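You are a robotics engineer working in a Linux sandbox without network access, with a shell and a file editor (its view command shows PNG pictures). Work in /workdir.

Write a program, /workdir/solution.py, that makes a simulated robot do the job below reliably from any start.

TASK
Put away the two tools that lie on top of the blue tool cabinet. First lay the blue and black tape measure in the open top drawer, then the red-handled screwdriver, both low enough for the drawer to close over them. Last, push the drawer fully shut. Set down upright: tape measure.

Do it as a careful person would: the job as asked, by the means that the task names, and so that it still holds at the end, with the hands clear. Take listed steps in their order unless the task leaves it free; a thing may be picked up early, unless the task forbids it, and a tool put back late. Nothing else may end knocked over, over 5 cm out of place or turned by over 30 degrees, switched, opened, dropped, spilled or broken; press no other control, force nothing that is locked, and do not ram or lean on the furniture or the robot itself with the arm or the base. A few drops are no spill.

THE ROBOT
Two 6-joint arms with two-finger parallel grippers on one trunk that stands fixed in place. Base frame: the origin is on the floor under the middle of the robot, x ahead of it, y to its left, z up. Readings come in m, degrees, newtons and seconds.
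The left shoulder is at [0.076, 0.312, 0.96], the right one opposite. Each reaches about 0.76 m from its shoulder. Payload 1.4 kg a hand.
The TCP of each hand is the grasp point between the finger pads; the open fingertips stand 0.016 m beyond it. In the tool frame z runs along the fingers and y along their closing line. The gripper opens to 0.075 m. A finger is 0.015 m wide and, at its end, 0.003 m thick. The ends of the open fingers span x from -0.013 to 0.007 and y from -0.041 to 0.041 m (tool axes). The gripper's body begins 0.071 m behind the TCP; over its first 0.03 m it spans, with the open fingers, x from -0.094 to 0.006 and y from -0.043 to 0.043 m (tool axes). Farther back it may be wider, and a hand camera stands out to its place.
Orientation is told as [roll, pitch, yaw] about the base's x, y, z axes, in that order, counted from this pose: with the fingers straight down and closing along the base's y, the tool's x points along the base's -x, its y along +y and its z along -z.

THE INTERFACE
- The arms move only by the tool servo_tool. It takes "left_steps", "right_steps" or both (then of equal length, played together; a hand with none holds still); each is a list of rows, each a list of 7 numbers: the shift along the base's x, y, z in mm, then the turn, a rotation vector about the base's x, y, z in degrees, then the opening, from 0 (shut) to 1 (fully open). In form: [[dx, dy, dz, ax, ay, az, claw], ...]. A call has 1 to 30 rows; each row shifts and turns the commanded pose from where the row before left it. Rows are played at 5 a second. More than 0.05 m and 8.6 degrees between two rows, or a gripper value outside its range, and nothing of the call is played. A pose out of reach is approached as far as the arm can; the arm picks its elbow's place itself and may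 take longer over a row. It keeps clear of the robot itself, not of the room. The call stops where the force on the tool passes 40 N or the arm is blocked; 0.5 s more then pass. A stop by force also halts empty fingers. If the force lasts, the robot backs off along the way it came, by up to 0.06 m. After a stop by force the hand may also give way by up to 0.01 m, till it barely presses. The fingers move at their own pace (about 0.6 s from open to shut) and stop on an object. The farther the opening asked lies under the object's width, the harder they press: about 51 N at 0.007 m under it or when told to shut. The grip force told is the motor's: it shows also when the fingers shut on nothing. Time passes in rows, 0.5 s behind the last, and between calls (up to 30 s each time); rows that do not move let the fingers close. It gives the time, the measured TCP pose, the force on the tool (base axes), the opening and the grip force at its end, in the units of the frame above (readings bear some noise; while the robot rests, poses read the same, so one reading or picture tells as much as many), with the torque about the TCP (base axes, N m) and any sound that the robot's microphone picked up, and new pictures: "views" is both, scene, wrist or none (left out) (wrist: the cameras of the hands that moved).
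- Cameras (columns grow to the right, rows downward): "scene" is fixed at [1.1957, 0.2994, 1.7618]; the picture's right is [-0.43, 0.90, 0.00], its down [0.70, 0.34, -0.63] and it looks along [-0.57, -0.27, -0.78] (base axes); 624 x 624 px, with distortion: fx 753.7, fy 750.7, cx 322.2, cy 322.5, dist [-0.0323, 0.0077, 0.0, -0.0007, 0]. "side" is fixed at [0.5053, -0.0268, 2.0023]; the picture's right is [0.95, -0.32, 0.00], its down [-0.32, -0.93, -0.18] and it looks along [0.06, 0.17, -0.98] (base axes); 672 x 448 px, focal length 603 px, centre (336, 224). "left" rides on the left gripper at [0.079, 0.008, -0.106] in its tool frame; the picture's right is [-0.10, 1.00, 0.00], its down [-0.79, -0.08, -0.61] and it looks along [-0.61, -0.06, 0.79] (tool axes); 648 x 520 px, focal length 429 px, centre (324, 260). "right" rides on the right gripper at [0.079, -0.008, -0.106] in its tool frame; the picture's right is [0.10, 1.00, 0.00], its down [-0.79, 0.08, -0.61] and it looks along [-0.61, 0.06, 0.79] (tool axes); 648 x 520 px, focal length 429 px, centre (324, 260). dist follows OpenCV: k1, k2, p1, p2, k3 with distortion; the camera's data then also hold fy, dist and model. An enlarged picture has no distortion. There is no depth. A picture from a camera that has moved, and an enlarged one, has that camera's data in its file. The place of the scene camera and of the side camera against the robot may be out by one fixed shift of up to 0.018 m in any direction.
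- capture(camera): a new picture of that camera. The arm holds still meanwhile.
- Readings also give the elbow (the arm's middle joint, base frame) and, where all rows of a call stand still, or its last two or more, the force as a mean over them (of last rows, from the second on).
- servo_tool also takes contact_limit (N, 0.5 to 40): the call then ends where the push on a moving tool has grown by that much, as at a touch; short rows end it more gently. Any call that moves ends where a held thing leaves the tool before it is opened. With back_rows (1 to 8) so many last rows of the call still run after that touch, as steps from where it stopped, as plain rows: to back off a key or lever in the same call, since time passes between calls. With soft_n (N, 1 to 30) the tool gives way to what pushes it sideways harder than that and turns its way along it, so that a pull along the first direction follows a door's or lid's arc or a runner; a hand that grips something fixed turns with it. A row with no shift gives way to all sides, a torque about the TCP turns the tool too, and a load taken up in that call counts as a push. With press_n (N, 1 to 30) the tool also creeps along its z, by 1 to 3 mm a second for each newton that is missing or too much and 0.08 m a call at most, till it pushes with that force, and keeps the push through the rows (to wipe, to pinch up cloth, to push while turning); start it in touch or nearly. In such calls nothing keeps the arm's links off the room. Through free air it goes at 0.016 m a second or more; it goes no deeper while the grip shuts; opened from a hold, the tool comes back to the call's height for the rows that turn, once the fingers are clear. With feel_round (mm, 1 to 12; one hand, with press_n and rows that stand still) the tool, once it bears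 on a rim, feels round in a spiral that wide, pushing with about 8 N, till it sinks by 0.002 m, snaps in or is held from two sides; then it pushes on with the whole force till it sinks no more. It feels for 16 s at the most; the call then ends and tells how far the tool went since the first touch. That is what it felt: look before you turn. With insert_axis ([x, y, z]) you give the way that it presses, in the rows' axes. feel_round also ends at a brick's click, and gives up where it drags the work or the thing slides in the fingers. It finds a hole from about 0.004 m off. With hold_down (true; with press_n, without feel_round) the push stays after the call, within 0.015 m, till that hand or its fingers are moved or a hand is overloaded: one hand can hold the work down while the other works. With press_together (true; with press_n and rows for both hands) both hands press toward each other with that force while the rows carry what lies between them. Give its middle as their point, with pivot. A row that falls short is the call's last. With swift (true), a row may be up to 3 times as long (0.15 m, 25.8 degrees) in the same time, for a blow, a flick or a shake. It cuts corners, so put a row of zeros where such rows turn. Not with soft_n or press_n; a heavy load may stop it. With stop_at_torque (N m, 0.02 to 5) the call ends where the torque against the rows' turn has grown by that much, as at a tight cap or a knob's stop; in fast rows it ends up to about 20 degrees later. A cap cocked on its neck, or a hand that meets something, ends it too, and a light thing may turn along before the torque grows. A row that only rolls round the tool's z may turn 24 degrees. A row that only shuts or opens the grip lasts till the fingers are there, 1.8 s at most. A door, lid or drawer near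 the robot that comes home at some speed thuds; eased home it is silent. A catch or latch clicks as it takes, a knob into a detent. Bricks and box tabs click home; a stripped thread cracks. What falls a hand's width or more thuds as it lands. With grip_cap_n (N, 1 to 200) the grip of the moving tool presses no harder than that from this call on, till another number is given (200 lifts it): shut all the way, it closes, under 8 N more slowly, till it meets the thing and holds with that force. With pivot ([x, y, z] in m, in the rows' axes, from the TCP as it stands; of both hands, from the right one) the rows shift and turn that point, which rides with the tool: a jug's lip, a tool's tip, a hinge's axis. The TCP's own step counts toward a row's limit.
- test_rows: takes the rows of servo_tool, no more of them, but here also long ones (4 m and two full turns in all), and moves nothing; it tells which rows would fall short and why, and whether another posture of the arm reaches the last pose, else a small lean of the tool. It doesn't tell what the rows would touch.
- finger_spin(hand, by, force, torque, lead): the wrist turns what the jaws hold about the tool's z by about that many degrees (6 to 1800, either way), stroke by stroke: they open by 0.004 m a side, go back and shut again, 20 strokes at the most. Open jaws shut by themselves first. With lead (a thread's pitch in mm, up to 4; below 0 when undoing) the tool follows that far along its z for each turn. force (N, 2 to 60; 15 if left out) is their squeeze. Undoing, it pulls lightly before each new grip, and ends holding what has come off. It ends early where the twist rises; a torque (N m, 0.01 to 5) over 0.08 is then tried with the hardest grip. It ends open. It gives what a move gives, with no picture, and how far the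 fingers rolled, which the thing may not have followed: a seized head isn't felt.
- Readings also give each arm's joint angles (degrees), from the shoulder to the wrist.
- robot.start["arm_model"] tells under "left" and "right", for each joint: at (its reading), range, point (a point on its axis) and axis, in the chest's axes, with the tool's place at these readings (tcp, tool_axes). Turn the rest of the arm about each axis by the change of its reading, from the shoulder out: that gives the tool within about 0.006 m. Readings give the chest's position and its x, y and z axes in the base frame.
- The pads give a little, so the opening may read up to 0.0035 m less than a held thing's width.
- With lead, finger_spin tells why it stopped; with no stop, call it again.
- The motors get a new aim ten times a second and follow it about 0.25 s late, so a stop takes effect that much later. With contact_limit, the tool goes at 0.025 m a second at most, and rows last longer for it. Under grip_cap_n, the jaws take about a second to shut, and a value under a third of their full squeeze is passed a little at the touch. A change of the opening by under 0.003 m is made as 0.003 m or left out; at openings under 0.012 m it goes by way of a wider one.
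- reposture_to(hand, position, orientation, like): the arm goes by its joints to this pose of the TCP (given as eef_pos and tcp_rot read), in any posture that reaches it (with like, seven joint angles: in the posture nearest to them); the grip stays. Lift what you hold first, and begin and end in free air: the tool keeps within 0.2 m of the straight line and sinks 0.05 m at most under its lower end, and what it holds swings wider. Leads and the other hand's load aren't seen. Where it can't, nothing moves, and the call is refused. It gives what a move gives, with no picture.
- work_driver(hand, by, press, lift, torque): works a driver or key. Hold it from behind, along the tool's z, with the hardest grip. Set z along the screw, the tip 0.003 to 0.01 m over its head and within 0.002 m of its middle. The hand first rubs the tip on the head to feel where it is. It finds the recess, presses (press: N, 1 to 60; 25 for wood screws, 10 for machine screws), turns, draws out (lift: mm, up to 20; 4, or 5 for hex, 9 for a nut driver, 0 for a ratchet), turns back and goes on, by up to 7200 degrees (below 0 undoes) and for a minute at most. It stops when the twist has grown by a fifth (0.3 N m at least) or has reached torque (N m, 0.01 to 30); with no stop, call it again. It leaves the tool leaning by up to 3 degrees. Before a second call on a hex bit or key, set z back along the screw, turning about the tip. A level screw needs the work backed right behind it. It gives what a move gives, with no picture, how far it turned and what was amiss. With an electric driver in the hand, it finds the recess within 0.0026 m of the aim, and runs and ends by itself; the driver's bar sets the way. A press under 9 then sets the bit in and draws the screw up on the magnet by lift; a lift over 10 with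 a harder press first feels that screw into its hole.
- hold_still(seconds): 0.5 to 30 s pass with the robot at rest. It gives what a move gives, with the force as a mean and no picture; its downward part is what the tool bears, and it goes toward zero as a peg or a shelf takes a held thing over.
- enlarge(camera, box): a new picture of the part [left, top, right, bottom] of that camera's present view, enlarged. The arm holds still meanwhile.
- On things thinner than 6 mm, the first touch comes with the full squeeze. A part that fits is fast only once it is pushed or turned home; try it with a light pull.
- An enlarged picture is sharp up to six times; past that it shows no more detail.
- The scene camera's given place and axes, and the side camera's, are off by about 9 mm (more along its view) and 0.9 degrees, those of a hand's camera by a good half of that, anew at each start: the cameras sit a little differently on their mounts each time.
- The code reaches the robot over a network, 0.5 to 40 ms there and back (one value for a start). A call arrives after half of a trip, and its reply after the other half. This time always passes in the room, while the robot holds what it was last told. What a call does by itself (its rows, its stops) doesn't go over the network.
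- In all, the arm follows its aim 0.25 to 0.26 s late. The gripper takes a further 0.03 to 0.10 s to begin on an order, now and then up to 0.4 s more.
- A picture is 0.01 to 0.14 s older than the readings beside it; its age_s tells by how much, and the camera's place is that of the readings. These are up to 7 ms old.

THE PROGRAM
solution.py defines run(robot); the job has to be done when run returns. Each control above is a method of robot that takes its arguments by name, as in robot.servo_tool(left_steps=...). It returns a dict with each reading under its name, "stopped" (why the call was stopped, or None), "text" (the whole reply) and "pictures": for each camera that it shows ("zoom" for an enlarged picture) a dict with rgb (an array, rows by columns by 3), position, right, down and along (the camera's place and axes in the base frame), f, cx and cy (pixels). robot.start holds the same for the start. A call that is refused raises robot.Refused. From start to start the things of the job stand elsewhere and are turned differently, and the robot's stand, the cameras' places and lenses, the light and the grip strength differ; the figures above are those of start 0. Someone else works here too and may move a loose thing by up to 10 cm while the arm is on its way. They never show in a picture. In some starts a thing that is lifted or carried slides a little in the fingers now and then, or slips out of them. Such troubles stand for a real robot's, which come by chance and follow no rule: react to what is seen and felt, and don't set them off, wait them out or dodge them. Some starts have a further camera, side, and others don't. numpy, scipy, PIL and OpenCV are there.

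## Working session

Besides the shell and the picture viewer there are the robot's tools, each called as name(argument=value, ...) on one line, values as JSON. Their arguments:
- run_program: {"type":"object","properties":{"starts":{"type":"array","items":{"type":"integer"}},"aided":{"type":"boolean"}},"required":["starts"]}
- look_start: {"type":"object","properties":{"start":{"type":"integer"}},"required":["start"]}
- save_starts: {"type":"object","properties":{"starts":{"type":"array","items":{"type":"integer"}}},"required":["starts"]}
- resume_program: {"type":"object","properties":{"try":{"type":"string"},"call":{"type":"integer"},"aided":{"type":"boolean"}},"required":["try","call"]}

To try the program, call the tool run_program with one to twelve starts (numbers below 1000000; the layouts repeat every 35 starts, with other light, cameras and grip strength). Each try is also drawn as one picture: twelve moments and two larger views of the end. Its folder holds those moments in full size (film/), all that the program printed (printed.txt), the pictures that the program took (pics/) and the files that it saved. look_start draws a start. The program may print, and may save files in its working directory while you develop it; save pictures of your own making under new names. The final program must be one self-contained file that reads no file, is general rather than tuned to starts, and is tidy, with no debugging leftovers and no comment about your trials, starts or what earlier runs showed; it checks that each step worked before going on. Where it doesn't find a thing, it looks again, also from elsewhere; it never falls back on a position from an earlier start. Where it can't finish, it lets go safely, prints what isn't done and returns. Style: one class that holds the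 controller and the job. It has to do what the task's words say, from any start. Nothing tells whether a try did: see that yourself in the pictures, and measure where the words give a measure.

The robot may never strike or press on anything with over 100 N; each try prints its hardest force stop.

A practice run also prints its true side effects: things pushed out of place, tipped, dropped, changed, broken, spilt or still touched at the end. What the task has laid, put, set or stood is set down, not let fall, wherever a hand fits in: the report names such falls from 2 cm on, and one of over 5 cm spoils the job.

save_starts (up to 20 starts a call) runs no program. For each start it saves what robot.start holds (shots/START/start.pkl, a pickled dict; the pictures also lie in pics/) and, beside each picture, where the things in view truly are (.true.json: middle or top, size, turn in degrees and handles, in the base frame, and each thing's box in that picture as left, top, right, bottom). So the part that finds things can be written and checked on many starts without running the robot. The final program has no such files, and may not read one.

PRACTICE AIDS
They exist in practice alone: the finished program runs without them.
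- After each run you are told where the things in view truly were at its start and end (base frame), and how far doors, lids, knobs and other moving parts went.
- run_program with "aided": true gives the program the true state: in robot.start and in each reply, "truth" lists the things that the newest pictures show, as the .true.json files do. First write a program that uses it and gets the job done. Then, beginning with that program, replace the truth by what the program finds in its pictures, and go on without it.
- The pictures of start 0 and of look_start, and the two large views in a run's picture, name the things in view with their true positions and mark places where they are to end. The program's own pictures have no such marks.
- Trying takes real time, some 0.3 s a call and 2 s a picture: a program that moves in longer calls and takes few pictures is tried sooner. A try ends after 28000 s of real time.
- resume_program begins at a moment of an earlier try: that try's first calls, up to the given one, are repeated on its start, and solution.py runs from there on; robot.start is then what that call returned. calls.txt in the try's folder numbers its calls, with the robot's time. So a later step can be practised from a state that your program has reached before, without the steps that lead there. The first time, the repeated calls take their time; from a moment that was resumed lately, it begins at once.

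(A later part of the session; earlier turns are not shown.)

View /workdir/view/m1.png

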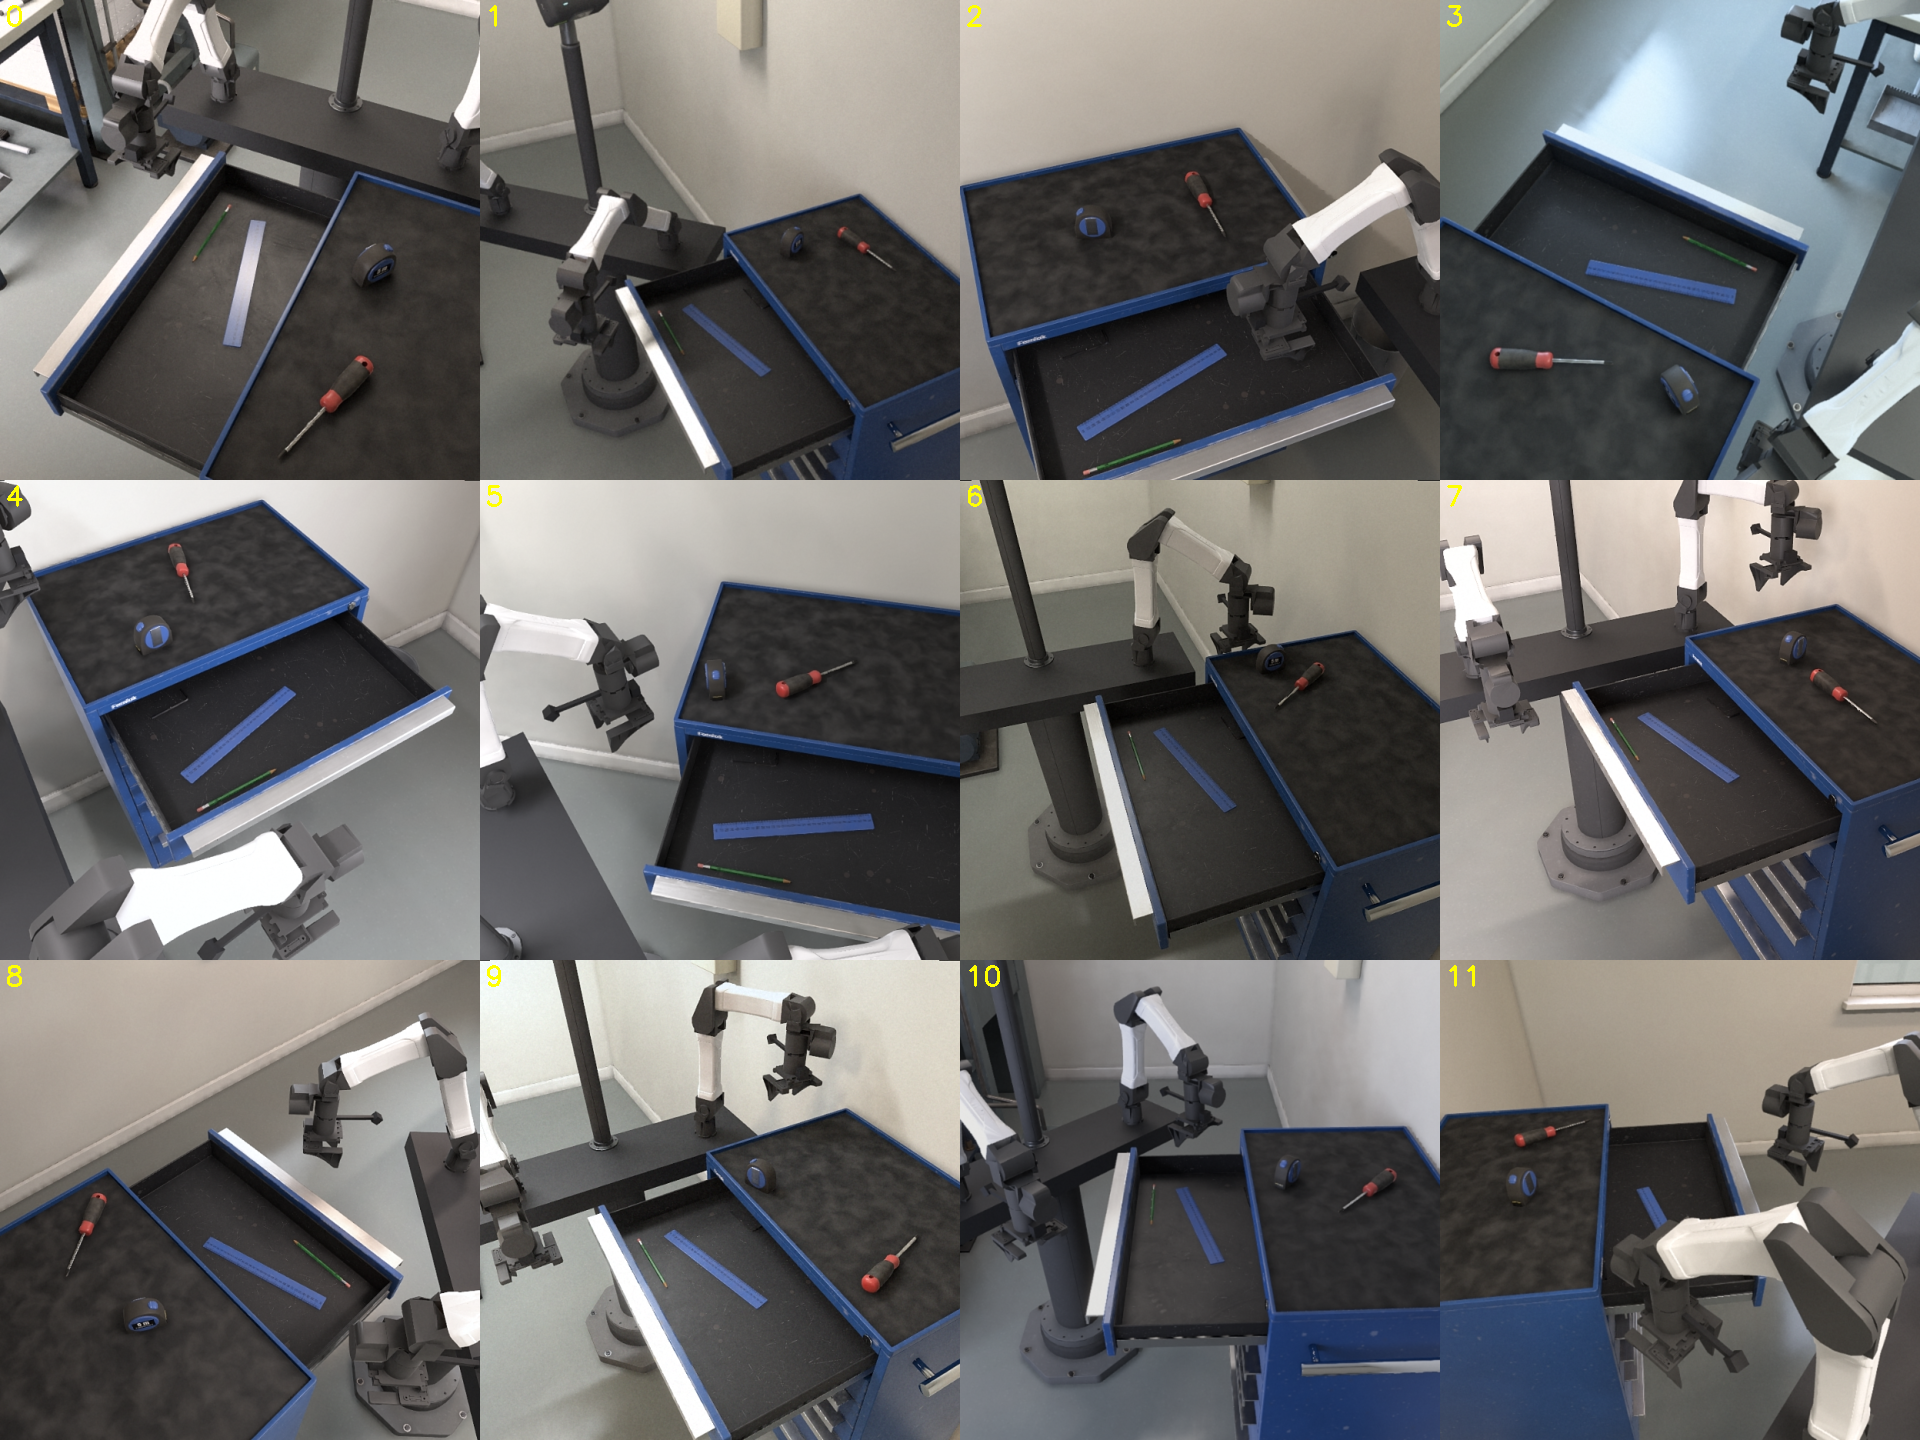

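View /workdir/view/m2.png

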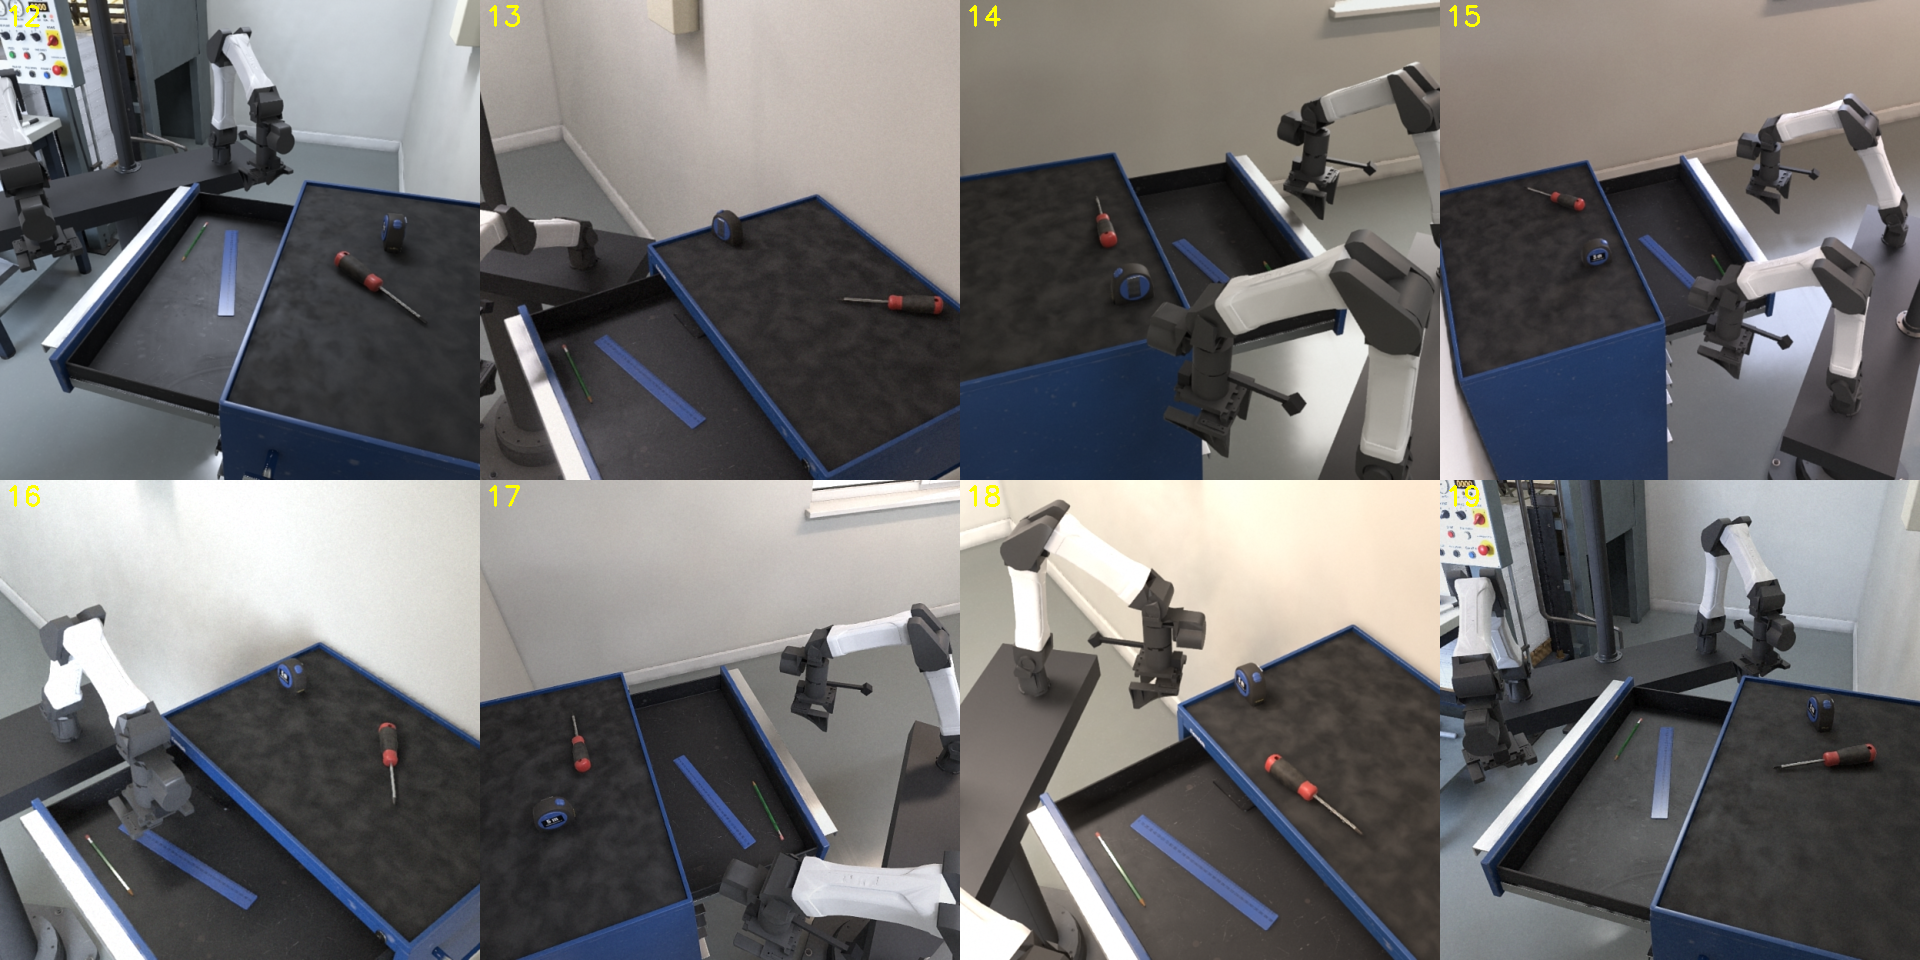

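```bash
cd /workdir; cat > dev/reach.py <<'E'
import pickle,json,glob,os,numpy as np
ids=sorted(int(os.path.basename(d)) for d in glob.glob('shots/*'))
for i in ids:
    s=pickle.load(open(f'shots/{i}/start.pkl','rb'))
    t={x['name']:x for x in json.load(open(f'shots/{i}/pics/000_scene.true.json'))['things']}
    m=s['arm_model']['left']; p=np.array(m['point'])
    L=[np.linalg.norm(p[3]-p[1]),np.linalg.norm(p[4]-p[3]),np.linalg.norm(np.array(m['tcp'])-p[4])]
    def rad(q): 
        return min((round(float(np.hypot(q[0]-.06,q[1]-sy*.3)),3),'LR'[sy<0]) for sy in(1,-1))
    sd=t['cross screwdriver']; a=np.radians(sd['yaw']); u=np.array([np.cos(a),np.sin(a),0]); c=np.array(sd['centre'])
    d=t['top tool cabinet drawer inside']; b=np.radians(d['yaw']); R=np.array([[np.cos(b),np.sin(b)],[-np.sin(b),np.cos(b)]])
    loc=lambda q:np.round(R@(np.array(q[:2])-d['top'][:2]),3)
    print(i,np.round(L,4),d['top'][:2],d['yaw'],'tape',rad(t['tape measure']['centre']),loc(t['tape measure']['centre']),'handle',rad(sd['handles'][0]),'butt',rad(c-.102*u)[0],'tip',rad(c+.102*u)[0],loc(c),'pull',rad(t['top tool cabinet drawer']['handles'][0]))
E
python3 dev/reach.py
cat > dev/base.py <<'E'
import numpy as np, cv2, pickle
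from scipy.spatial.transform import Rotation as Rot
R0=np.diag([-1.,1,-1])
def rot_of(rpy): return Rot.from_euler('xyz',rpy,degrees=True).as_matrix()@R0
def rpy_of(R): return Rot.from_matrix(R@R0).as_euler('xyz',degrees=True)
def tool(az,tilt,roll=0):
    return Rot.from_euler('ZY',[az,-tilt],degrees=True).as_matrix()@R0@Rot.from_euler('z',roll,degrees=True).as_matrix()
class X:
    def __init__(s,robot):
        s.r=robot; s.last=robot.start
        s.cmd={h:[np.array(s.last[h+'_eef_pos']),rot_of(s.last[h+'_tcp_rot'])] for h in('left','right')}
        s.claw={'left':1.,'right':1.}
    def pose(s,h): return np.array(s.last[h+'_eef_pos']),rot_of(s.last[h+'_tcp_rot'])
    def go(s,h,p,R=None,claw=None,step=.03,turn=7,tag='',**kw):
        p0,Q=s.cmd[h]; p=np.array(p,float); R=Q if R is None else R
        if claw is not None: s.claw[h]=claw
        w=Rot.from_matrix(R@Q.T).as_rotvec(degrees=True)
        n=int(max(1,np.ceil(np.linalg.norm(p-p0)/step),np.ceil(np.linalg.norm(w)/turn)))
        rows=[[*((p-p0)/n*1000),*(w/n),s.claw[h]]]*n
        for i in range(0,n,30):
            s.last=s.r.servo_tool(**{h+'_steps':[list(map(float,r)) for r in rows[i:i+30]]},**kw)
            if s.last['stopped']: break
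        s.cmd[h]=[p,R]
        q,Rq=s.pose(h)
        print(tag,h,'t',s.last['clock'],'cmd',p.round(4),'err mm',((q-p)*1000).round(1),'rot',Rot.from_matrix(Rq@R.T).as_rotvec(degrees=True).round(1),'F',s.last[h+'_force'],'gap',s.last[h+'_finger_gap'],'q',s.last[h+'_joint angles'],'stop',s.last['stopped'])
        if s.last['stopped']: s.cmd[h]=[q,Rq]
        return s.last
E
cat dev/base.py > solution.py; cat >> solution.py <<'E'
def run(robot):
    x=X(robot); h='left'
    p,R=x.pose(h)
    r=x.go(h,p+[0,0,.2],tag='up'); print(r['text']); print(r.keys())
    r=robot.test_rows(left_steps=[[0,0,50,0,-80,0,1],[350,0,0,0,0,0,1],[100,0,0,0,0,0,1],[30,0,0,0,0,0,1],[30,0,0,0,0,0,1],[100,0,0,0,0,0,1]]); print(r)
    x.go(h,[.5,.3,1.15],tool(0,45),tag='a')
    x.go(h,[.7,.32,1.12],tool(0,85),tag='b')
    x.go(h,[.78,.36,1.12],tool(5,85),tag='c',views='both')
    for c in('scene','side'): robot.capture(camera=c)
    r=x.go(h,[.78,.36,.99],tool(5,85),tag='down',contact_limit=12,step=.005,views='both'); print(r['text'])
    robot.capture(camera='side')
    p,R=x.pose(h)
    x.go(h,p+[0,0,.05],tag='up')
E
```

```text
0 [0.264  0.2522 0.2442] [0.65, 0.051] 0.0 tape (0.489, 'L') [-0.105  0.188] handle (0.707, 'L') butt 0.663 tip 0.861 [0.17  0.201] pull (0.598, 'R')
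1 [0.264  0.2522 0.2444] [0.388, 0.672] 45.0 tape (0.39, 'L') [-0.196  0.218] handle (0.538, 'L') butt 0.503 tip 0.67 [-0.095  0.394] pull (0.543, 'L')
2 [0.264  0.2523 0.2443] [0.6, -0.351] -180.0 tape (0.722, 'R') [-0.094  0.294] handle (0.551, 'R') butt 0.585 tip 0.45 [0.155 0.286] pull (0.577, 'R')
3 [0.264  0.2523 0.2444] [0.6, 0.351] 0.0 tape (0.376, 'L') [-0.23   0.161] handle (0.644, 'L') butt 0.69 tip 0.486 [-0.016  0.216] pull (0.577, 'L')
4 [0.264  0.2522 0.2443] [0.65, 0.101] 0.0 tape (0.437, 'L') [-0.154  0.174] handle (0.635, 'L') butt 0.66 tip 0.569 [0.    0.344] pull (0.608, 'R')
5 [0.264  0.2523 0.2443] [0.602, -0.105] -45.0 tape (0.486, 'L') [-0.278  0.19 ] handle (0.641, 'L') butt 0.597 tip 0.797 [-0.07   0.258] pull (0.363, 'R')
6 [0.264  0.2522 0.2445] [0.6, 0.351] 0.0 tape (0.405, 'L') [-0.246  0.227] handle (0.511, 'L') butt 0.523 tip 0.502 [-0.14   0.253] pull (0.577, 'L')
7 [0.264  0.2522 0.2443] [0.65, 0.101] 0.0 tape (0.448, 'L') [-0.148  0.271] handle (0.596, 'L') butt 0.55 tip 0.754 [0.058 0.269] pull (0.608, 'R')
8 [0.264  0.2522 0.2442] [0.672, 0.036] -45.0 tape (0.742, 'L') [-0.054  0.235] handle (0.951, 'R') butt 0.933 tip 0.932 [0.2   0.221] pull (0.462, 'R')
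9 [0.264  0.2522 0.2443] [0.65, 0.101] 0.0 tape (0.438, 'L') [-0.157  0.133] handle (0.793, 'L') butt 0.809 tip 0.754 [0.185 0.229] pull (0.608, 'R')
10 [0.2639 0.2523 0.2443] [0.672, 0.036] -45.0 tape (0.676, 'L') [-0.086  0.169] handle (0.844, 'L') butt 0.853 tip 0.837 [-0.021  0.342] pull (0.462, 'R')
11 [0.264  0.2523 0.2443] [0.672, 0.036] -45.0 tape (0.751, 'L') [-0.054  0.248] handle (0.941, 'L') butt 0.943 tip 0.918 [0.201 0.216] pull (0.462, 'R')
12 [0.264  0.2522 0.2443] [0.672, 0.036] -45.0 tape (0.739, 'L') [-0.122  0.3  ] handle (0.79, 'L') butt 0.746 tip 0.944 [0.041 0.28 ] pull (0.462, 'R')
13 [0.264  0.2522 0.2443] [0.388, 0.672] 45.0 tape (0.353, 'L') [-0.286  0.253] handle (0.78, 'L') butt 0.825 tip 0.627 [0.075 0.417] pull (0.543, 'L')
14 [0.264  0.2522 0.2443] [0.602, -0.105] -45.0 tape (0.529, 'L') [-0.21   0.165] handle (0.716, 'L') butt 0.675 tip 0.792 [0.05  0.169] pull (0.363, 'R')
15 [0.264  0.2522 0.2443] [0.672, 0.036] -45.0 tape (0.676, 'L') [-0.086  0.169] handle (0.887, 'L') butt 0.844 tip 1.043 [0.202 0.218] pull (0.462, 'R')
16 [0.264  0.2523 0.2443] [0.6, 0.351] 0.0 tape (0.51, 'L') [-0.254  0.371] handle (0.709, 'L') butt 0.703 tip 0.749 [0.058 0.349] pull (0.577, 'L')
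17 [0.264  0.2522 0.2443] [0.672, 0.036] -45.0 tape (0.757, 'L') [-0.088  0.293] handle (0.83, 'L') butt 0.792 tip 0.968 [0.12  0.228] pull (0.462, 'R')
18 [0.264  0.2522 0.2443] [0.602, -0.105] -45.0 tape (0.492, 'L') [-0.293  0.219] handle (0.637, 'L') butt 0.592 tip 0.763 [-0.024  0.153] pull (0.363, 'R')
19 [0.264  0.2523 0.2442] [0.602, -0.105] -45.0 tape (0.602, 'L') [-0.195  0.273] handle (0.736, 'L') butt 0.746 tip 0.724 [-0.054  0.291] pull (0.363, 'R')
```

run_program(starts=[15], aided=true)

```text
start 15: the program ran to its end; ended at 11 s after 10 calls; force stops 0; side effects: none; picture: runs/002_start15/film.png
truly, at the start (base frame, m): tape measure middle [0.731, 0.216, 0.993], turned -136.0 degrees; top tool cabinet drawer inside top [0.672, 0.036, 0.852], turned -45.0 degrees; cross screwdriver middle [0.969, 0.048, 0.975], turned -4.0 degrees; top tool cabinet drawer middle [0.609, -0.027, 0.872], slid to 0.3 (shut 0.0, open 0.375); pencil middle [0.454, 0.032, 0.856], turned -45.0 degrees; ruler middle [0.59, 0.058, 0.854], turned -29.0 degrees
truly, at the end (base frame, m): tape measure middle [0.731, 0.216, 0.993], turned -136.0 degrees; top tool cabinet drawer inside top [0.672, 0.036, 0.852], turned -45.0 degrees; cross screwdriver middle [0.969, 0.048, 0.975], turned -4.0 degrees; top tool cabinet drawer middle [0.609, -0.027, 0.872], slid to 0.3 (shut 0.0, open 0.375); pencil middle [0.454, 0.032, 0.856], turned -45.0 degrees; second tool cabinet drawer middle [0.821, 0.185, 0.779], slid to 0.0 (shut 0.0, open 0.375); ruler middle [0.59, 0.058, 0.854], turned -29.0 degrees
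truly, parts that move: top tool cabinet drawer slides from 0 (shut) to 375 (open) mm: 300 at the start, 300 to 300 on the way, 300 at the end; second tool cabinet drawer slides from 0 (shut) to 375 (open) mm: 0 at the start, 0 to 0 on the way, 0 at the end; third tool cabinet drawer slides from 0 (shut) to 375 (open) mm: 0 at the start, 0 to 0 on the way, 0 at the end
e': [0.204, 0.034, 0.031], 'yaw': -4.0, 'tilt': 0, 'foot_top_z': [0.96, 0.991], 'handles': [[0.912, 0.052, 0.975]]}, {'name': 'top tool cabinet drawer', 'centre': [0.609, -0.027, 0.872], 'handles': [[0.494, -0.143, 0.912]], 'moves': 'slides', 'axis': [-0.71, -0.71, 0.0], 'now': 0.3, 'shut_open': [0.0, 0.375]}, {'name': 'pencil', 'centre': [0.454, 0.032, 0.856], 'size': [0.172, 0.008, 0.008], 'yaw': -45.0, 'tilt': 0, 'foot_top_z': [0.852, 0.86]}, {'name': 'ruler', 'centre': [0.59, 0.058, 0.854], 'size': [0.312, 0.034, 0.003], 'yaw': -29.0, 'tilt': 0, 'foot_top_z': [0.852, 0.855]}], 'pictures': {}}
a left t 3.7 cmd [0.5  0.3  1.15] err mm [ -0.8   0.7 -45.7] rot [ 0.2 -0.7  0.1] F [2.6, 0.4, 3.7] gap 0.075 q [0.0, 8.6, 0.0, 76.0, 49.7, 90.3, -0.1] stop None
b left t 5.7 cmd [0.7  0.32 1.12] err mm [ -3.8  -1.9 -52.6] rot [-0.1  0.6  0.3] F [-10.1, 0.0, -0.9] gap 0.075 q [-2.1, 30.7, 0.0, 84.9, -20.0, 88.2, -0.1] stop None
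c left t 6.8 cmd [0.78 0.36 1.12] err mm [ -2.   -4.5 -44.2] rot [ 0.2 -0.9 -0.5] F [-17.2, -0.3, -3.7] gap 0.075 q [-4.4, 53.5, 0.0, 45.8, -5.2, 90.1, -0.2] stop None
down left t 9.5 cmd [0.78 0.36 0.99] err mm [ 0.6 -2.3 66.9] rot [ 0.3 -2.8 -0.2] F [-4.3, -1.2, -1.2] gap 0.075 q [-4.5, 53.6, 0.0, 51.7, -13.2, 90.2, -0.1] stop stopped in row 10 (left hand): the force on the tool changed by as much as was asked; the commanded pose now lies on the row's line, as far along as the tool got
clock: 9.5
left_eef_pos: [0.7806, 0.3577, 1.0569]
left_tcp_rot: [2.8, -87.8, 2.0]
left_force: [-4.3, -1.2, -1.2]
left_moment: [0.06, -0.06, -0.01]
left_finger_gap: 0.075
left_finger_force: 0.1
left_joint angles: [-4.5, 53.6, 0.0, 51.7, -13.2, 90.2, -0.1]
left_elbow: [0.292, 0.318, 1.117]
right_eef_pos: [0.3991, -0.3004, 0.8842]
right_tcp_rot: [0.4, -0.4, 0.1]
right_force: [-0.2, 0.1, -0.3]
right_moment: [0.01, 0.02, 0.0]
right_finger_gap: 0.075
right_finger_force: 0.1
right_joint angles: [-0.2, 26.9, 0.0, 93.2, 59.6, 89.6, -0.3]
right_elbow: [0.199, -0.301, 1.195]
left joints allow a turn about the tool's z of: [110.0, -110.0]
chest position: [0.0, -0.0001, 0.9601]
chest axes: [[1.0, 0.0, 0.0], [0.0, 1.0, 0.0], [0.0, 0.0, 1.0]]
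stopped in row 10 (left hand): the force on the tool changed by as much as was asked; the commanded pose now lies on the row's line, as far along as the tool got
up left t 10.5 cmd [0.7806 0.3577 1.1069] err mm [-1.1  0.3  8.3] rot [ 0.1 -1.2 -0. ] F [-16.6, -2.4, -2.9] gap 0.075 q [-4.6, 54.6, 0.0, 37.7, -1.3, 90.2, -0.1] stop None
```

```bash
cd /workdir; ls runs/002_start15 runs/002_start15/pics runs/002_start15/film; cut -c1-900 runs/002_start15/printed.txt | head -32; cat runs/002_start15/calls.txt | cut -c1-200
```

```text
runs/002_start15:
calls.txt
film
film.png
pics
printed.txt
solution.py

runs/002_start15/film:
00_0s.png
01_0s.png
02_6s.png
03_6s.png
04_7s.png
05_7s.png
06_7s.png
07_7s.png
08_10s.png
09_10s.png
10_11s.png
11_11s.png

runs/002_start15/pics:
000_left.json
000_left.png
000_right.json
000_right.png
000_scene.json
000_scene.png
000_side.json
000_side.png
006_left.json
006_left.png
006_scene.json
006_scene.png
007_scene.json
007_scene.png
008_side.json
008_side.png
009_left.json
009_left.png
009_scene.json
009_scene.png
010_side.json
010_side.png
up left t 1.8 cmd [0.3063 0.3025 1.0846] err mm [ -0.4  -0.5 -49.6] rot [-0.  -0.5 -0. ] F [0.8, 0.7, 0.9] gap 0.075 q [-0.2, 4.4, 0.0, 87.4, 87.5, 90.4, -0.2] stop None
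clock: 1.8
left_eef_pos: [0.3059, 0.302, 1.035]
left_tcp_rot: [0.4, -0.7, 0.0]
left_force: [0.8, 0.7, 0.9]
left_moment: [0.03, 0.03, 0.01]
left_finger_gap: 0.075
left_finger_force: 0.1
left_joint angles: [-0.2, 4.4, 0.0, 87.4, 87.5, 90.4, -0.2]
left_elbow: [0.0999, 0.2999, 1.2227]
left hand out of reach, approached as far as the arm can: row 6 (row 6: joint 4 at its end (1 is at the shoulder); short by 0.021 m and 0.0 degrees)
right_eef_pos: [0.3991, -0.3004, 0.8842]
right_tcp_rot: [0.4, -0.4, 0.1]
right_force: [0.2, 0.2, -0.8]
right_moment: [0.0, -0.01, 0.0]
right_finger_gap: 0.075
right_finger_force: 0.0
right_joint angles: [-0.2, 26.9, 0.0, 93.2, 59.6, 89.6, -0.3]
right_elbow: [0.199, -0.301, 1.195]
left joints allow a turn about the tool's z of: [120.0, -120.0]
chest position: [0.0, -0.0001, 0.9601]
chest axes: [[1.0, 0.0, 0.0], [0.0, 1.0, 0.0], [0.0, 0.0, 1.0]]
dict_keys(['stopped', 'text', 'clock', 'left_eef_pos', 'left_tcp_rot', 'left_force', 'left_moment', 'left_finger_gap', 'left_finger_force', 'left_joint angles', 'left_elbow', 'left hand out of reach, approached as far as the arm can', 'right_eef_pos', 'right_tcp_rot', 'right_force', 'right_moment', 'right_finger_gap', 'right_finger_force', 'right_joint angles', 'right_elbow', "left joints allow a turn about the tool's z of", 'chest position', 'chest axes', 'truth', 'pictures'])
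{'stopped': None, 'text': 'left hand would fall short: row 4, 5, 6 (row 4: the arm is stretched; short by 0.004 m and 0.0 degrees; no clear posture reaches the last pose from here)', 'left hand would fall short': 'row 4, 5, 6 (row 4: the arm is stretched; short by 0.004 m and 0.0 degrees; no clear posture reaches the last pose from here)', 'truth': [{'name': 'tape measure', 'centre': [0.731, 0.216, 0.993], 'size': [0.072, 0.032, 0.067], 'yaw': -136.0, 'tilt': 1, 'foot_top_z': [0.96, 1.027]}, {'name': 'top tool cabinet drawer inside', 'top': [0.672, 0.036, 0.852], 'size': [0.6, 0.402], 'yaw': -45.0}, {'name': 'cross screwdriver', 'centre': [0.969, 0.048, 0.975], 'size': [0.204, 0.034, 0.031], 'yaw': -4.0, 'tilt': 0, 'foot_top_z': [0.96, 0.991], 'handles': [[0.912, 0.052, 0.975]]}, {'name': 'top tool cabinet drawer', 'centre': [0.609, -0.027, 0.872], 'handles': [[0.494, -0.143, 0.912]], 'm
a left t 3.7 cmd [0.5  0.3  1.15] err mm [ -0.8   0.7 -45.7] rot [ 0.2 -0.7  0.1] F [2.6, 0.4, 3.7] gap 0.075 q [0.0, 8.6, 0.0, 76.0, 49.7, 90.3, -0.1] stop None
b left t 5.7 cmd [0.7  0.32 1.12] err mm [ -3.8  -1.9 -52.6] rot [-0.1  0.6  0.3] F [-10.1, 0.0, -0.9] gap 0.075 q [-2.1, 30.7, 0.0, 84.9, -20.0, 88.2, -0.1] stop None
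c left t 6.8 cmd [0.78 0.36 1.12] err mm [ -2.   -4.5 -44.2] rot [ 0.2 -0.9 -0.5] F [-17.2, -0.3, -3.7] gap 0.075 q [-4.4, 53.5, 0.0, 45.8, -5.2, 90.1, -0.2] stop None
down left t 9.5 cmd [0.78 0.36 0.99] err mm [ 0.6 -2.3 66.9] rot [ 0.3 -2.8 -0.2] F [-4.3, -1.2, -1.2] gap 0.075 q [-4.5, 53.6, 0.0, 51.7, -13.2, 90.2, -0.1] stop stopped in row 10 (left hand): the force on the tool changed by as much as was asked; the commanded pose now lies on the row's line, as far along as the tool got
clock: 9.5
left_eef_pos: [0.7806, 0.3577, 1.0569]
left_tcp_rot: [2.8, -87.8, 2.0]
left_force: [-4.3, -1.2, -1.2]
1 1.8 s servo_tool
2 1.8 s test_rows
3 3.7 s servo_tool
4 5.7 s servo_tool
5 6.8 s servo_tool
6 6.9 s capture
7 6.9 s capture
8 9.5 s servo_tool
9 9.6 s capture
10 10.5 s servo_tool
```

View /workdir/runs/002_start15/film.png

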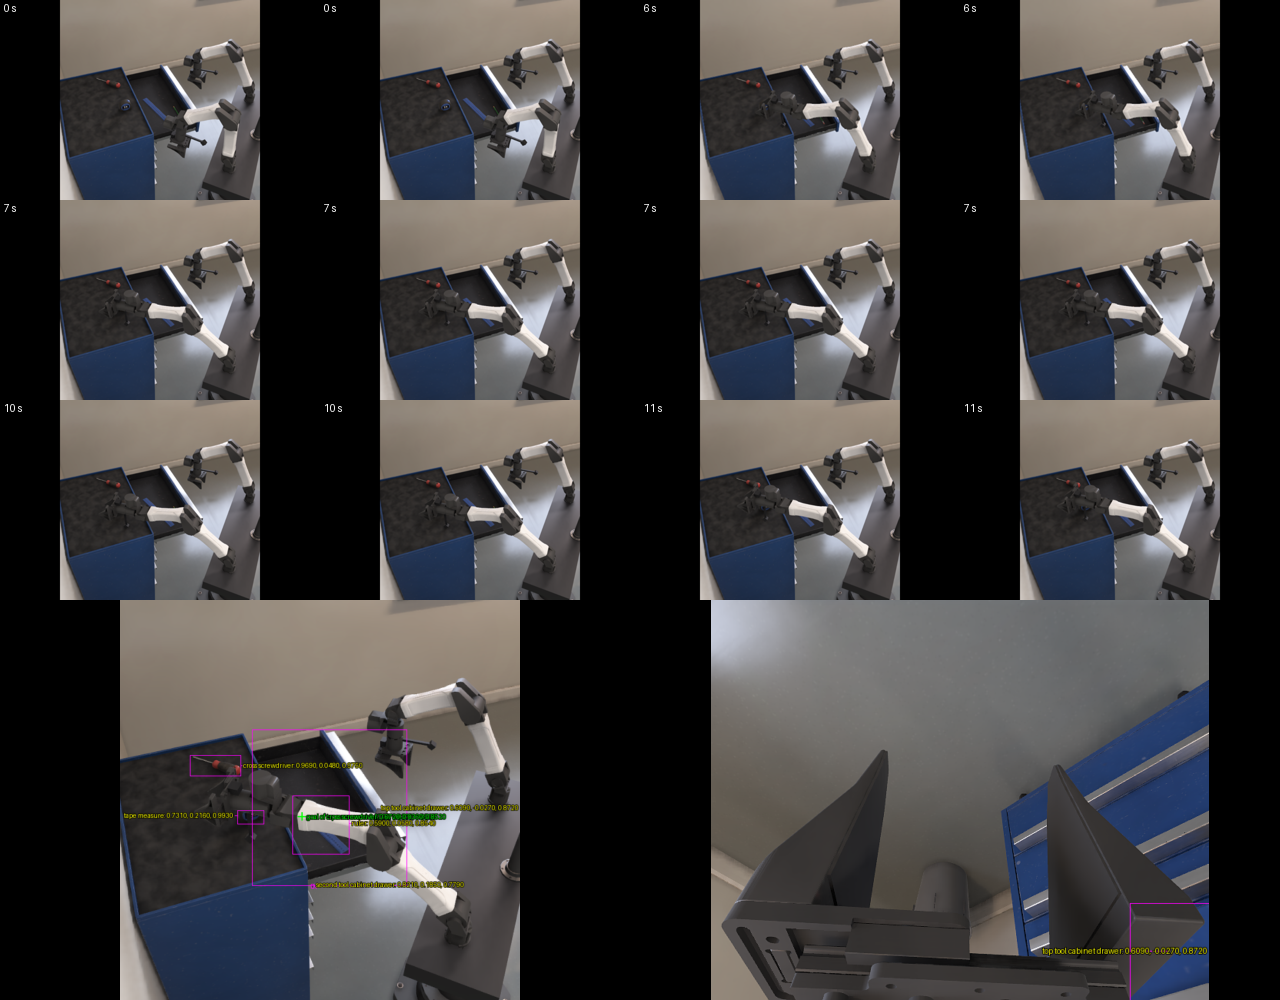

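```bash
cd /workdir
cat > dev/base.py <<'E'
import numpy as np, cv2, pickle
from scipy.spatial.transform import Rotation as Rot
np.set_printoptions(suppress=True,linewidth=200)
R0=np.diag([-1.,1,-1])
def rx(a): return Rot.from_euler('x',a,degrees=True).as_matrix()
def ry(a): return Rot.from_euler('y',a,degrees=True).as_matrix()
def rz(a): return Rot.from_euler('z',a,degrees=True).as_matrix()
def rot_of(rpy): return Rot.from_euler('xyz',rpy,degrees=True).as_matrix()@R0
def rpy_of(R): return Rot.from_matrix(R@R0).as_euler('xyz',degrees=True)
def tool(az,tilt,roll=0): return rz(az)@ry(-tilt)@R0@rz(roll)
LO=np.array([-148,-88,2,-88,2,-118.]); HI=np.array([173,118,175,88,178,118.])
def fk(h,q):
    s=1 if h=='right' else -1
    az=s*q[0]; A=rz(az); b=np.array([.06,-s*.3,.96])
    d=lambda a:A@np.array([np.sin(np.radians(a)),0,np.cos(np.radians(a))])
    pt=q[1]+q[2]+q[3]
    W=b+A@[.02,0,0]+.264*d(q[1])+.2523*d(q[1]+q[2]-13.76)+.074*d(pt)
    R=A@ry(pt-180)@R0@rx(s*(q[4]-90))@rz(s*q[5])
    return W+R@[.044,0,.1663],R
def ik(h,p,R):
    s=1 if h=='right' else -1
    W=p-R@[.044,0,.1663]-[.06,-s*.3,.96]
    az=np.degrees(np.arctan2(W[1],W[0])); M=rz(-az)@R
    z=M[:,2]; pt=np.degrees(np.arctan2(z[0],z[2]))%360
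    N=(ry(pt-180)@R0).T@M
    yaw=np.degrees(np.arctan2(-N[1,2],N[2,2])); K=rx(-yaw)@N; roll=np.degrees(np.arctan2(K[1,0],K[0,0]))
    r=np.hypot(W[0],W[1])-.02-.074*np.sin(np.radians(pt)); zz=W[2]-.074*np.cos(np.radians(pt))
    c=(r*r+zz*zz-.264**2-.2523**2)/(2*.264*.2523)
    if abs(c)>1: return None
    e=np.arccos(c); q2=np.degrees(np.arctan2(r,zz)-np.arctan2(.2523*np.sin(e),.264+.2523*np.cos(e))); q4=np.degrees(e)+13.76
    q=np.array([s*az,q2,q4,pt-q2-q4,90+s*yaw,s*roll])
    return q if (q>=LO).all() and (q<=HI).all() else None
LOG=open('log.txt','w')
def log(*a): print(*a,file=LOG,flush=True)
class X:
    def __init__(s,robot):
        s.r=robot; s.last=robot.start
        s.cmd={h:[np.array(s.last[h+'_eef_pos']),rot_of(s.last[h+'_tcp_rot'])] for h in('left','right')}
        s.claw={'left':1.,'right':1.}; s.rec=[]
    def pose(s,h): return np.array(s.last[h+'_eef_pos']),rot_of(s.last[h+'_tcp_rot'])
    def q(s,h): return np.delete(s.last[h+'_joint angles'],2)
    def truth(s,name): 
        for t in s.last.get('truth',[]):
            if t['name']==name: return t
    def play(s,h,poses,tag='',**kw):
        rows=[]; p0,Q=s.cmd[h]
        for p,R in poses:
            rows.append([*((p-p0)*1000),*Rot.from_matrix(R@Q.T).as_rotvec(degrees=True),s.claw[h]]); p0,Q=p,R
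        for i in range(0,len(rows),30):
            s.last=s.r.servo_tool(**{h+'_steps':[list(map(float,r)) for r in rows[i:i+30]]},**kw)
            if s.last['stopped']: break
        s.cmd[h]=[p,R]
        q,Rq=s.pose(h)
        short=[v for k,v in s.last.items() if 'out of reach' in k]
        extra=[l for l in s.last['text'].split('\n') if not l.startswith(('left_','right_','clock','chest','left joints','right joints'))]
        log(tag,h[0],'t',s.last['clock'],'cmd',p.round(3),'err',((q-p)*1000).round(1),Rot.from_matrix(Rq@R.T).as_rotvec(degrees=True).round(1),'F',s.last[h+'_force'],'gap',s.last[h+'_finger_gap'],s.last[h+'_finger_force'],'q',s.q(h).round(0),[e[:90] for e in extra] or '')
        if s.last['stopped'] or short: s.cmd[h]=[q,Rq]
        return s.last
    def go(s,h,p,R=None,claw=None,step=.03,turn=7,hold=0,**kw):
        p0,Q=s.cmd[h]; p=np.array(p,float); R=Q if R is None else R
        if claw is not None: s.claw[h]=claw
        w=Rot.from_matrix(R@Q.T).as_rotvec()
        n=int(max(1,np.ceil(np.linalg.norm(p-p0)/step),np.ceil(np.degrees(np.linalg.norm(w))/turn)))
        return s.play(h,[(p0+(p-p0)*k/n,Rot.from_rotvec(w*k/n).as_matrix()@Q) for k in range(1,n+1)]+[(p,R)]*hold,**kw)
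    def goj(s,h,p,R,claw=None,**kw):
        if claw is not None: s.claw[h]=claw
        a=ik(h,*s.cmd[h]); a=s.q(h) if a is None else a
        b=ik(h,np.array(p,float),R); assert b is not None,('no ik',p)
        n=int(np.ceil(np.abs(b-a).max()/4))+1
        while True:
            P=[fk(h,a+(b-a)*k/n) for k in range(1,n+1)]; Z=[s.cmd[h]]+P
            if all(np.linalg.norm(u[0]-v[0])<.04 and Rot.from_matrix(u[1]@v[1].T).magnitude()<.14 for u,v in zip(Z,P)) or n>100: break
            n+=1
        return s.play(h,P,**kw)
    def fine(s,h,p,R,n=3,tol=.0015,**kw):
        for i in range(n):
            q,Rq=s.pose(h); e=np.array(p)-q
            if np.linalg.norm(e)<tol: break
            s.go(h,s.cmd[h][0]+e*.9,Rot.from_rotvec(.7*Rot.from_matrix(R@Rq.T).as_rotvec()).as_matrix()@s.cmd[h][1],tag=' fine',**kw)
    def zoom(s,cam,p,half):
        c=s.r.start['pictures'][cam]; u,v=proj(c,p)
        H,W=c['rgb'].shape[:2]; u=min(max(u,half),W-half); v=min(max(v,half),H-half)
        s.last2=s.r.enlarge(camera=cam,box=[int(u-half),int(v-half),int(u+half),int(v+half)]); return s.last2
def proj(c,p):
    d=np.asarray(p,float)-c['position']; z=d@c['along']
    x,y=d@c['right']/z,d@c['down']/z
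    if 'dist' in c:
        k1,k2,p1,p2,k3=c['dist']; r=x*x+y*y; g=1+r*(k1+r*(k2+r*k3))
        x,y=x*g+2*p1*x*y+p2*(r+2*x*x),y*g+p1*(r+2*y*y)+2*p2*x*y
    return np.stack([c['cx']+c['f']*x,c['cy']+c.get('fy',c['f'])*y],-1)
E
cat > dev/t.py <<'E'
exec(open('dev/base.py').read().replace("open('log.txt','w')","None"))
for i in range(20):
    s=pickle.load(open(f'shots/{i}/start.pkl','rb'))
    for h in('left','right'):
        q=np.delete(s['arm_model'][h]['at'],2); p,R=fk(h,q)
        if i in(0,3,6,13): print(i,h,((p-s[h+'_eef_pos'])*1000).round(1),Rot.from_matrix(R@rot_of(s[h+'_tcp_rot']).T).as_rotvec(degrees=True).round(2),(ik(h,p,R)-q).round(3) if ik(h,p,R) is not None else None)
c=pickle.load(open('shots/12/start.pkl','rb'))['pictures']['scene']
p=np.array([.55,.15,1.15]); v=p-c['position']; v/=np.linalg.norm(v); print(v,proj(c,p))
for name,ax in(('y',1),('x',0)):
  for sg in(1,-1):
    for a in range(0,360,30):
        e1=np.cross(v,[0,0,1]); e1/=np.linalg.norm(e1); e2=np.cross(v,e1)
        z=np.cos(np.radians(a))*e1+np.sin(np.radians(a))*e2
        R=np.stack([np.cross(sg*v,z),sg*v,z],1) if ax==1 else np.stack([sg*v,np.cross(z,sg*v),z],1)
        q=ik('left',p,R)
        if q is not None: print(name,sg,a,z.round(2),q.round(0))
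E
python3 dev/t.py
```

```text
0 left [ 0. -0.  0.] [ 0.02  0.04 -0.04] [-0.  0. -0.  0.  0. -0.]
0 right [-0.  -0.2 -0.2] [-0.04  0.05  0.01] [ 0. -0.  0.  0.  0.  0.]
3 left [0.1 0.1 0.1] [0.02 0.04 0.02] [-0.  0. -0. -0.  0. -0.]
3 right [ 0.2 -0.2  0. ] [-0.01  0.03  0.01] [-0.  0. -0.  0.  0. -0.]
6 left [ 0.3 -0.2 -0.1] [ 0.01  0.01 -0.03] [ 0.  0.  0. -0.  0.  0.]
6 right [0.  0.  0.1] [-0.03 -0.   -0.02] [ 0.  0. -0.  0.  0.  0.]
13 left [-0.1  0.1 -0. ] [-0.04  0.04 -0.02] [ 0. -0.  0. -0.  0.  0.]
13 right [0.1 0.2 0.3] [ 0.03 -0.03 -0.02] [-0.  0. -0.  0.  0. -0.]
[-0.80805157  0.4784397  -0.3437268 ] [340.92266237 172.94723884]
```

```bash
cd /workdir; cat > dev/e2.py <<'E'
def run(robot):
    x=X(robot); h='left'; c=robot.start['pictures']['scene']
    p,R=x.pose(h); x.go(h,p+[0,0,.13],tag='up')
    rng=np.random.default_rng(0); out={}
    for name,ax in(('y',1),('x',0)):
        best=None
        for _ in range(6000):
            p=rng.uniform([.35,-.1,1.1],[.7,.5,1.25]); v=p-c['position']; D=np.linalg.norm(v); v/=D
            uv=proj(c,p)
            if (uv<110).any() or (uv>510).any(): continue
            z=np.cross(v,rng.normal(size=3)); z/=np.linalg.norm(z); sg=rng.choice([-1,1])
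            R=np.stack([np.cross(sg*v,z),sg*v,z],1) if ax==1 else np.stack([sg*v,np.cross(z,sg*v),z],1)
            q=ik(h,p,R)
            if q is None or z[2]>0.1: continue
            m=np.minimum(q-LO,HI-q).min()
            if m>8 and (best is None or D<best[0]): best=(D,p,R)
        if best is None: log('none',name); continue
        D,p,R=best
        x.claw[h]=1.; x.goj(h,p,R,tag=name,views='wrist'); p,R=x.pose(h)
        for k,(off,half) in enumerate((((-.03,0,-.12),150),((0,0,-.03),60))):
            r=x.zoom('scene',p+R@off,half); out[name+str(k)]=(r['pictures']['zoom'],p,R)
        if name=='x':
            x.go(h,x.cmd[h][0],claw=0,hold=3,tag='shut',views='wrist')
            r=x.zoom('scene',p+R@[0,0,-.03],60); out['x2']=(r['pictures']['zoom'],p,R)
    pickle.dump(out,open('shape.pkl','wb'))
E
cat dev/base.py dev/e2.py > solution.py
```

```text
(no output)
```

run_program(starts=[12], aided=true)

```text
start 12: the program ran to its end; ended at 13 s after 9 calls; force stops 0; side effects: none; picture: runs/003_start12/film.png
truly, at the start (base frame, m): tape measure middle [0.798, 0.334, 0.993], turned -39.0 degrees; top tool cabinet drawer inside top [0.672, 0.036, 0.852], turned -45.0 degrees; cross screwdriver middle [0.899, 0.205, 0.975], turned 7.0 degrees; top tool cabinet drawer middle [0.609, -0.027, 0.872], slid to 0.3 (shut 0.0, open 0.375); pencil middle [0.454, 0.032, 0.856], turned -45.0 degrees; hex key middle [0.623, 0.232, 0.855], turned -40.0 degrees; ruler middle [0.59, 0.058, 0.854], turned -29.0 degrees
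truly, at the end (base frame, m): tape measure middle [0.798, 0.334, 0.993], turned -39.0 degrees; top tool cabinet drawer inside top [0.672, 0.036, 0.852], turned -45.0 degrees; cross screwdriver middle [0.899, 0.205, 0.975], turned 7.0 degrees; top tool cabinet drawer middle [0.609, -0.027, 0.872], slid to 0.3 (shut 0.0, open 0.375); pencil middle [0.454, 0.032, 0.856], turned -45.0 degrees; hex key middle [0.623, 0.232, 0.855], turned -40.0 degrees; ruler middle [0.59, 0.058, 0.854], turned -29.0 degrees
truly, parts that move: top tool cabinet drawer slides from 0 (shut) to 375 (open) mm: 300 at the start, 300 to 300 on the way, 300 at the end; second tool cabinet drawer slides from 0 (shut) to 375 (open) mm: 0 at the start, 0 to 0 on the way, 0 at the end
```

```bash
cd /workdir; ls runs/003_start12 . ; cat runs/003_start12/log.txt log.txt 2>/dev/null; cat > dev/t.py <<'E'
exec(open('dev/base.py').read().replace("open('log.txt','w')","None"))
o=pickle.load(open('runs/003_start12/shape.pkl','rb')); ims=[]
for k,(c,p,R) in o.items():
    print(k,c['rgb'].shape,c['f'])
    # rectify to the tool plane, 1 px = s mm
    s=.5e-3 if k[1]=='0' else .2e-3; N=640
    cen=np.array([-.03,0,-.12]) if k[1]=='0' else np.array([0,0,-.03])
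    a,b=np.meshgrid((np.arange(N)-N/2)*s,(np.arange(N)-N/2)*s)
    P=np.zeros((N,N,3))+cen; P[...,2]+=b; P[...,0 if k[0]=='y' else 1]+=a
    uv=proj(c,p+P@R.T).astype(np.float32)
    im=cv2.remap(c['rgb'],uv[...,0],uv[...,1],cv2.INTER_LINEAR)[:,:,::-1]
    im=(255*(im/255.)**.6).astype(np.uint8).copy()
    g=.05 if k[1]=='0' else .02
    for t in np.arange(-.3,.3,g):
        u=int(N/2+(t-(cen[0] if k[0]=='y' else 0))/s); v=int(N/2+(t-cen[2])/s)
        cv2.line(im,(u,0),(u,12),(0,255,255),1); cv2.putText(im,str(round(t*1000)),(u-12,26),0,.4,(0,255,255))
        cv2.line(im,(0,v),(12,v),(0,255,255),1); cv2.putText(im,str(round(t*1000)),(14,v+4),0,.4,(0,255,255))
    ims.append(im)
while len(ims)<6: ims.append(ims[0]*0)
cv2.imwrite('view/a.png',np.vstack([np.hstack(ims[:3]),np.hstack(ims[3:6])]))
E
python3 dev/t.py
```

```text
.:
dev
pics
runs
shots
solution.py
start0
view

runs/003_start12:
calls.txt
film
film.png
log.txt
pics
printed.txt
shape.pkl
solution.py
up l t 1.6 cmd [0.306 0.298 1.015] err [-0.4  0.2 -3.2] [0.  0.5 0. ] F [-3.0, -0.6, -4.1] gap 0.0749 0.0 q [ 0.  4. 93. 83. 90. -0.] 
y l t 7.3 cmd [0.673 0.21  1.123] err [-0.1  3.6  2.9] [ 0.1  0.4 -0. ] F [-12.8, 5.9, -3.9] gap 0.0749 0.0 q [ 22.  46.  50.  -2. 162.  27.] 
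x l t 11.6 cmd [0.687 0.199 1.239] err [-0.8  2.6  1.8] [0.3 0.4 0.1] F [-11.0, 5.2, -2.7] gap 0.0749 0.1 q [ 22.  48.  45. -23. 164.  86.] 
shut l t 13.4 cmd [0.687 0.199 1.239] err [-1.5  2.8  3.4] [0.2 0.  0.1] F [-3.3, 2.4, 0.0] gap 0.0 41.0 q [ 22.  48.  45. -24. 164.  86.] 
y0 (624, 624, 3) 1107.4
y1 (624, 624, 3) 2777.7
x0 (624, 624, 3) 1104.0
x1 (624, 624, 3) 2754.7
x2 (624, 624, 3) 2754.7
```

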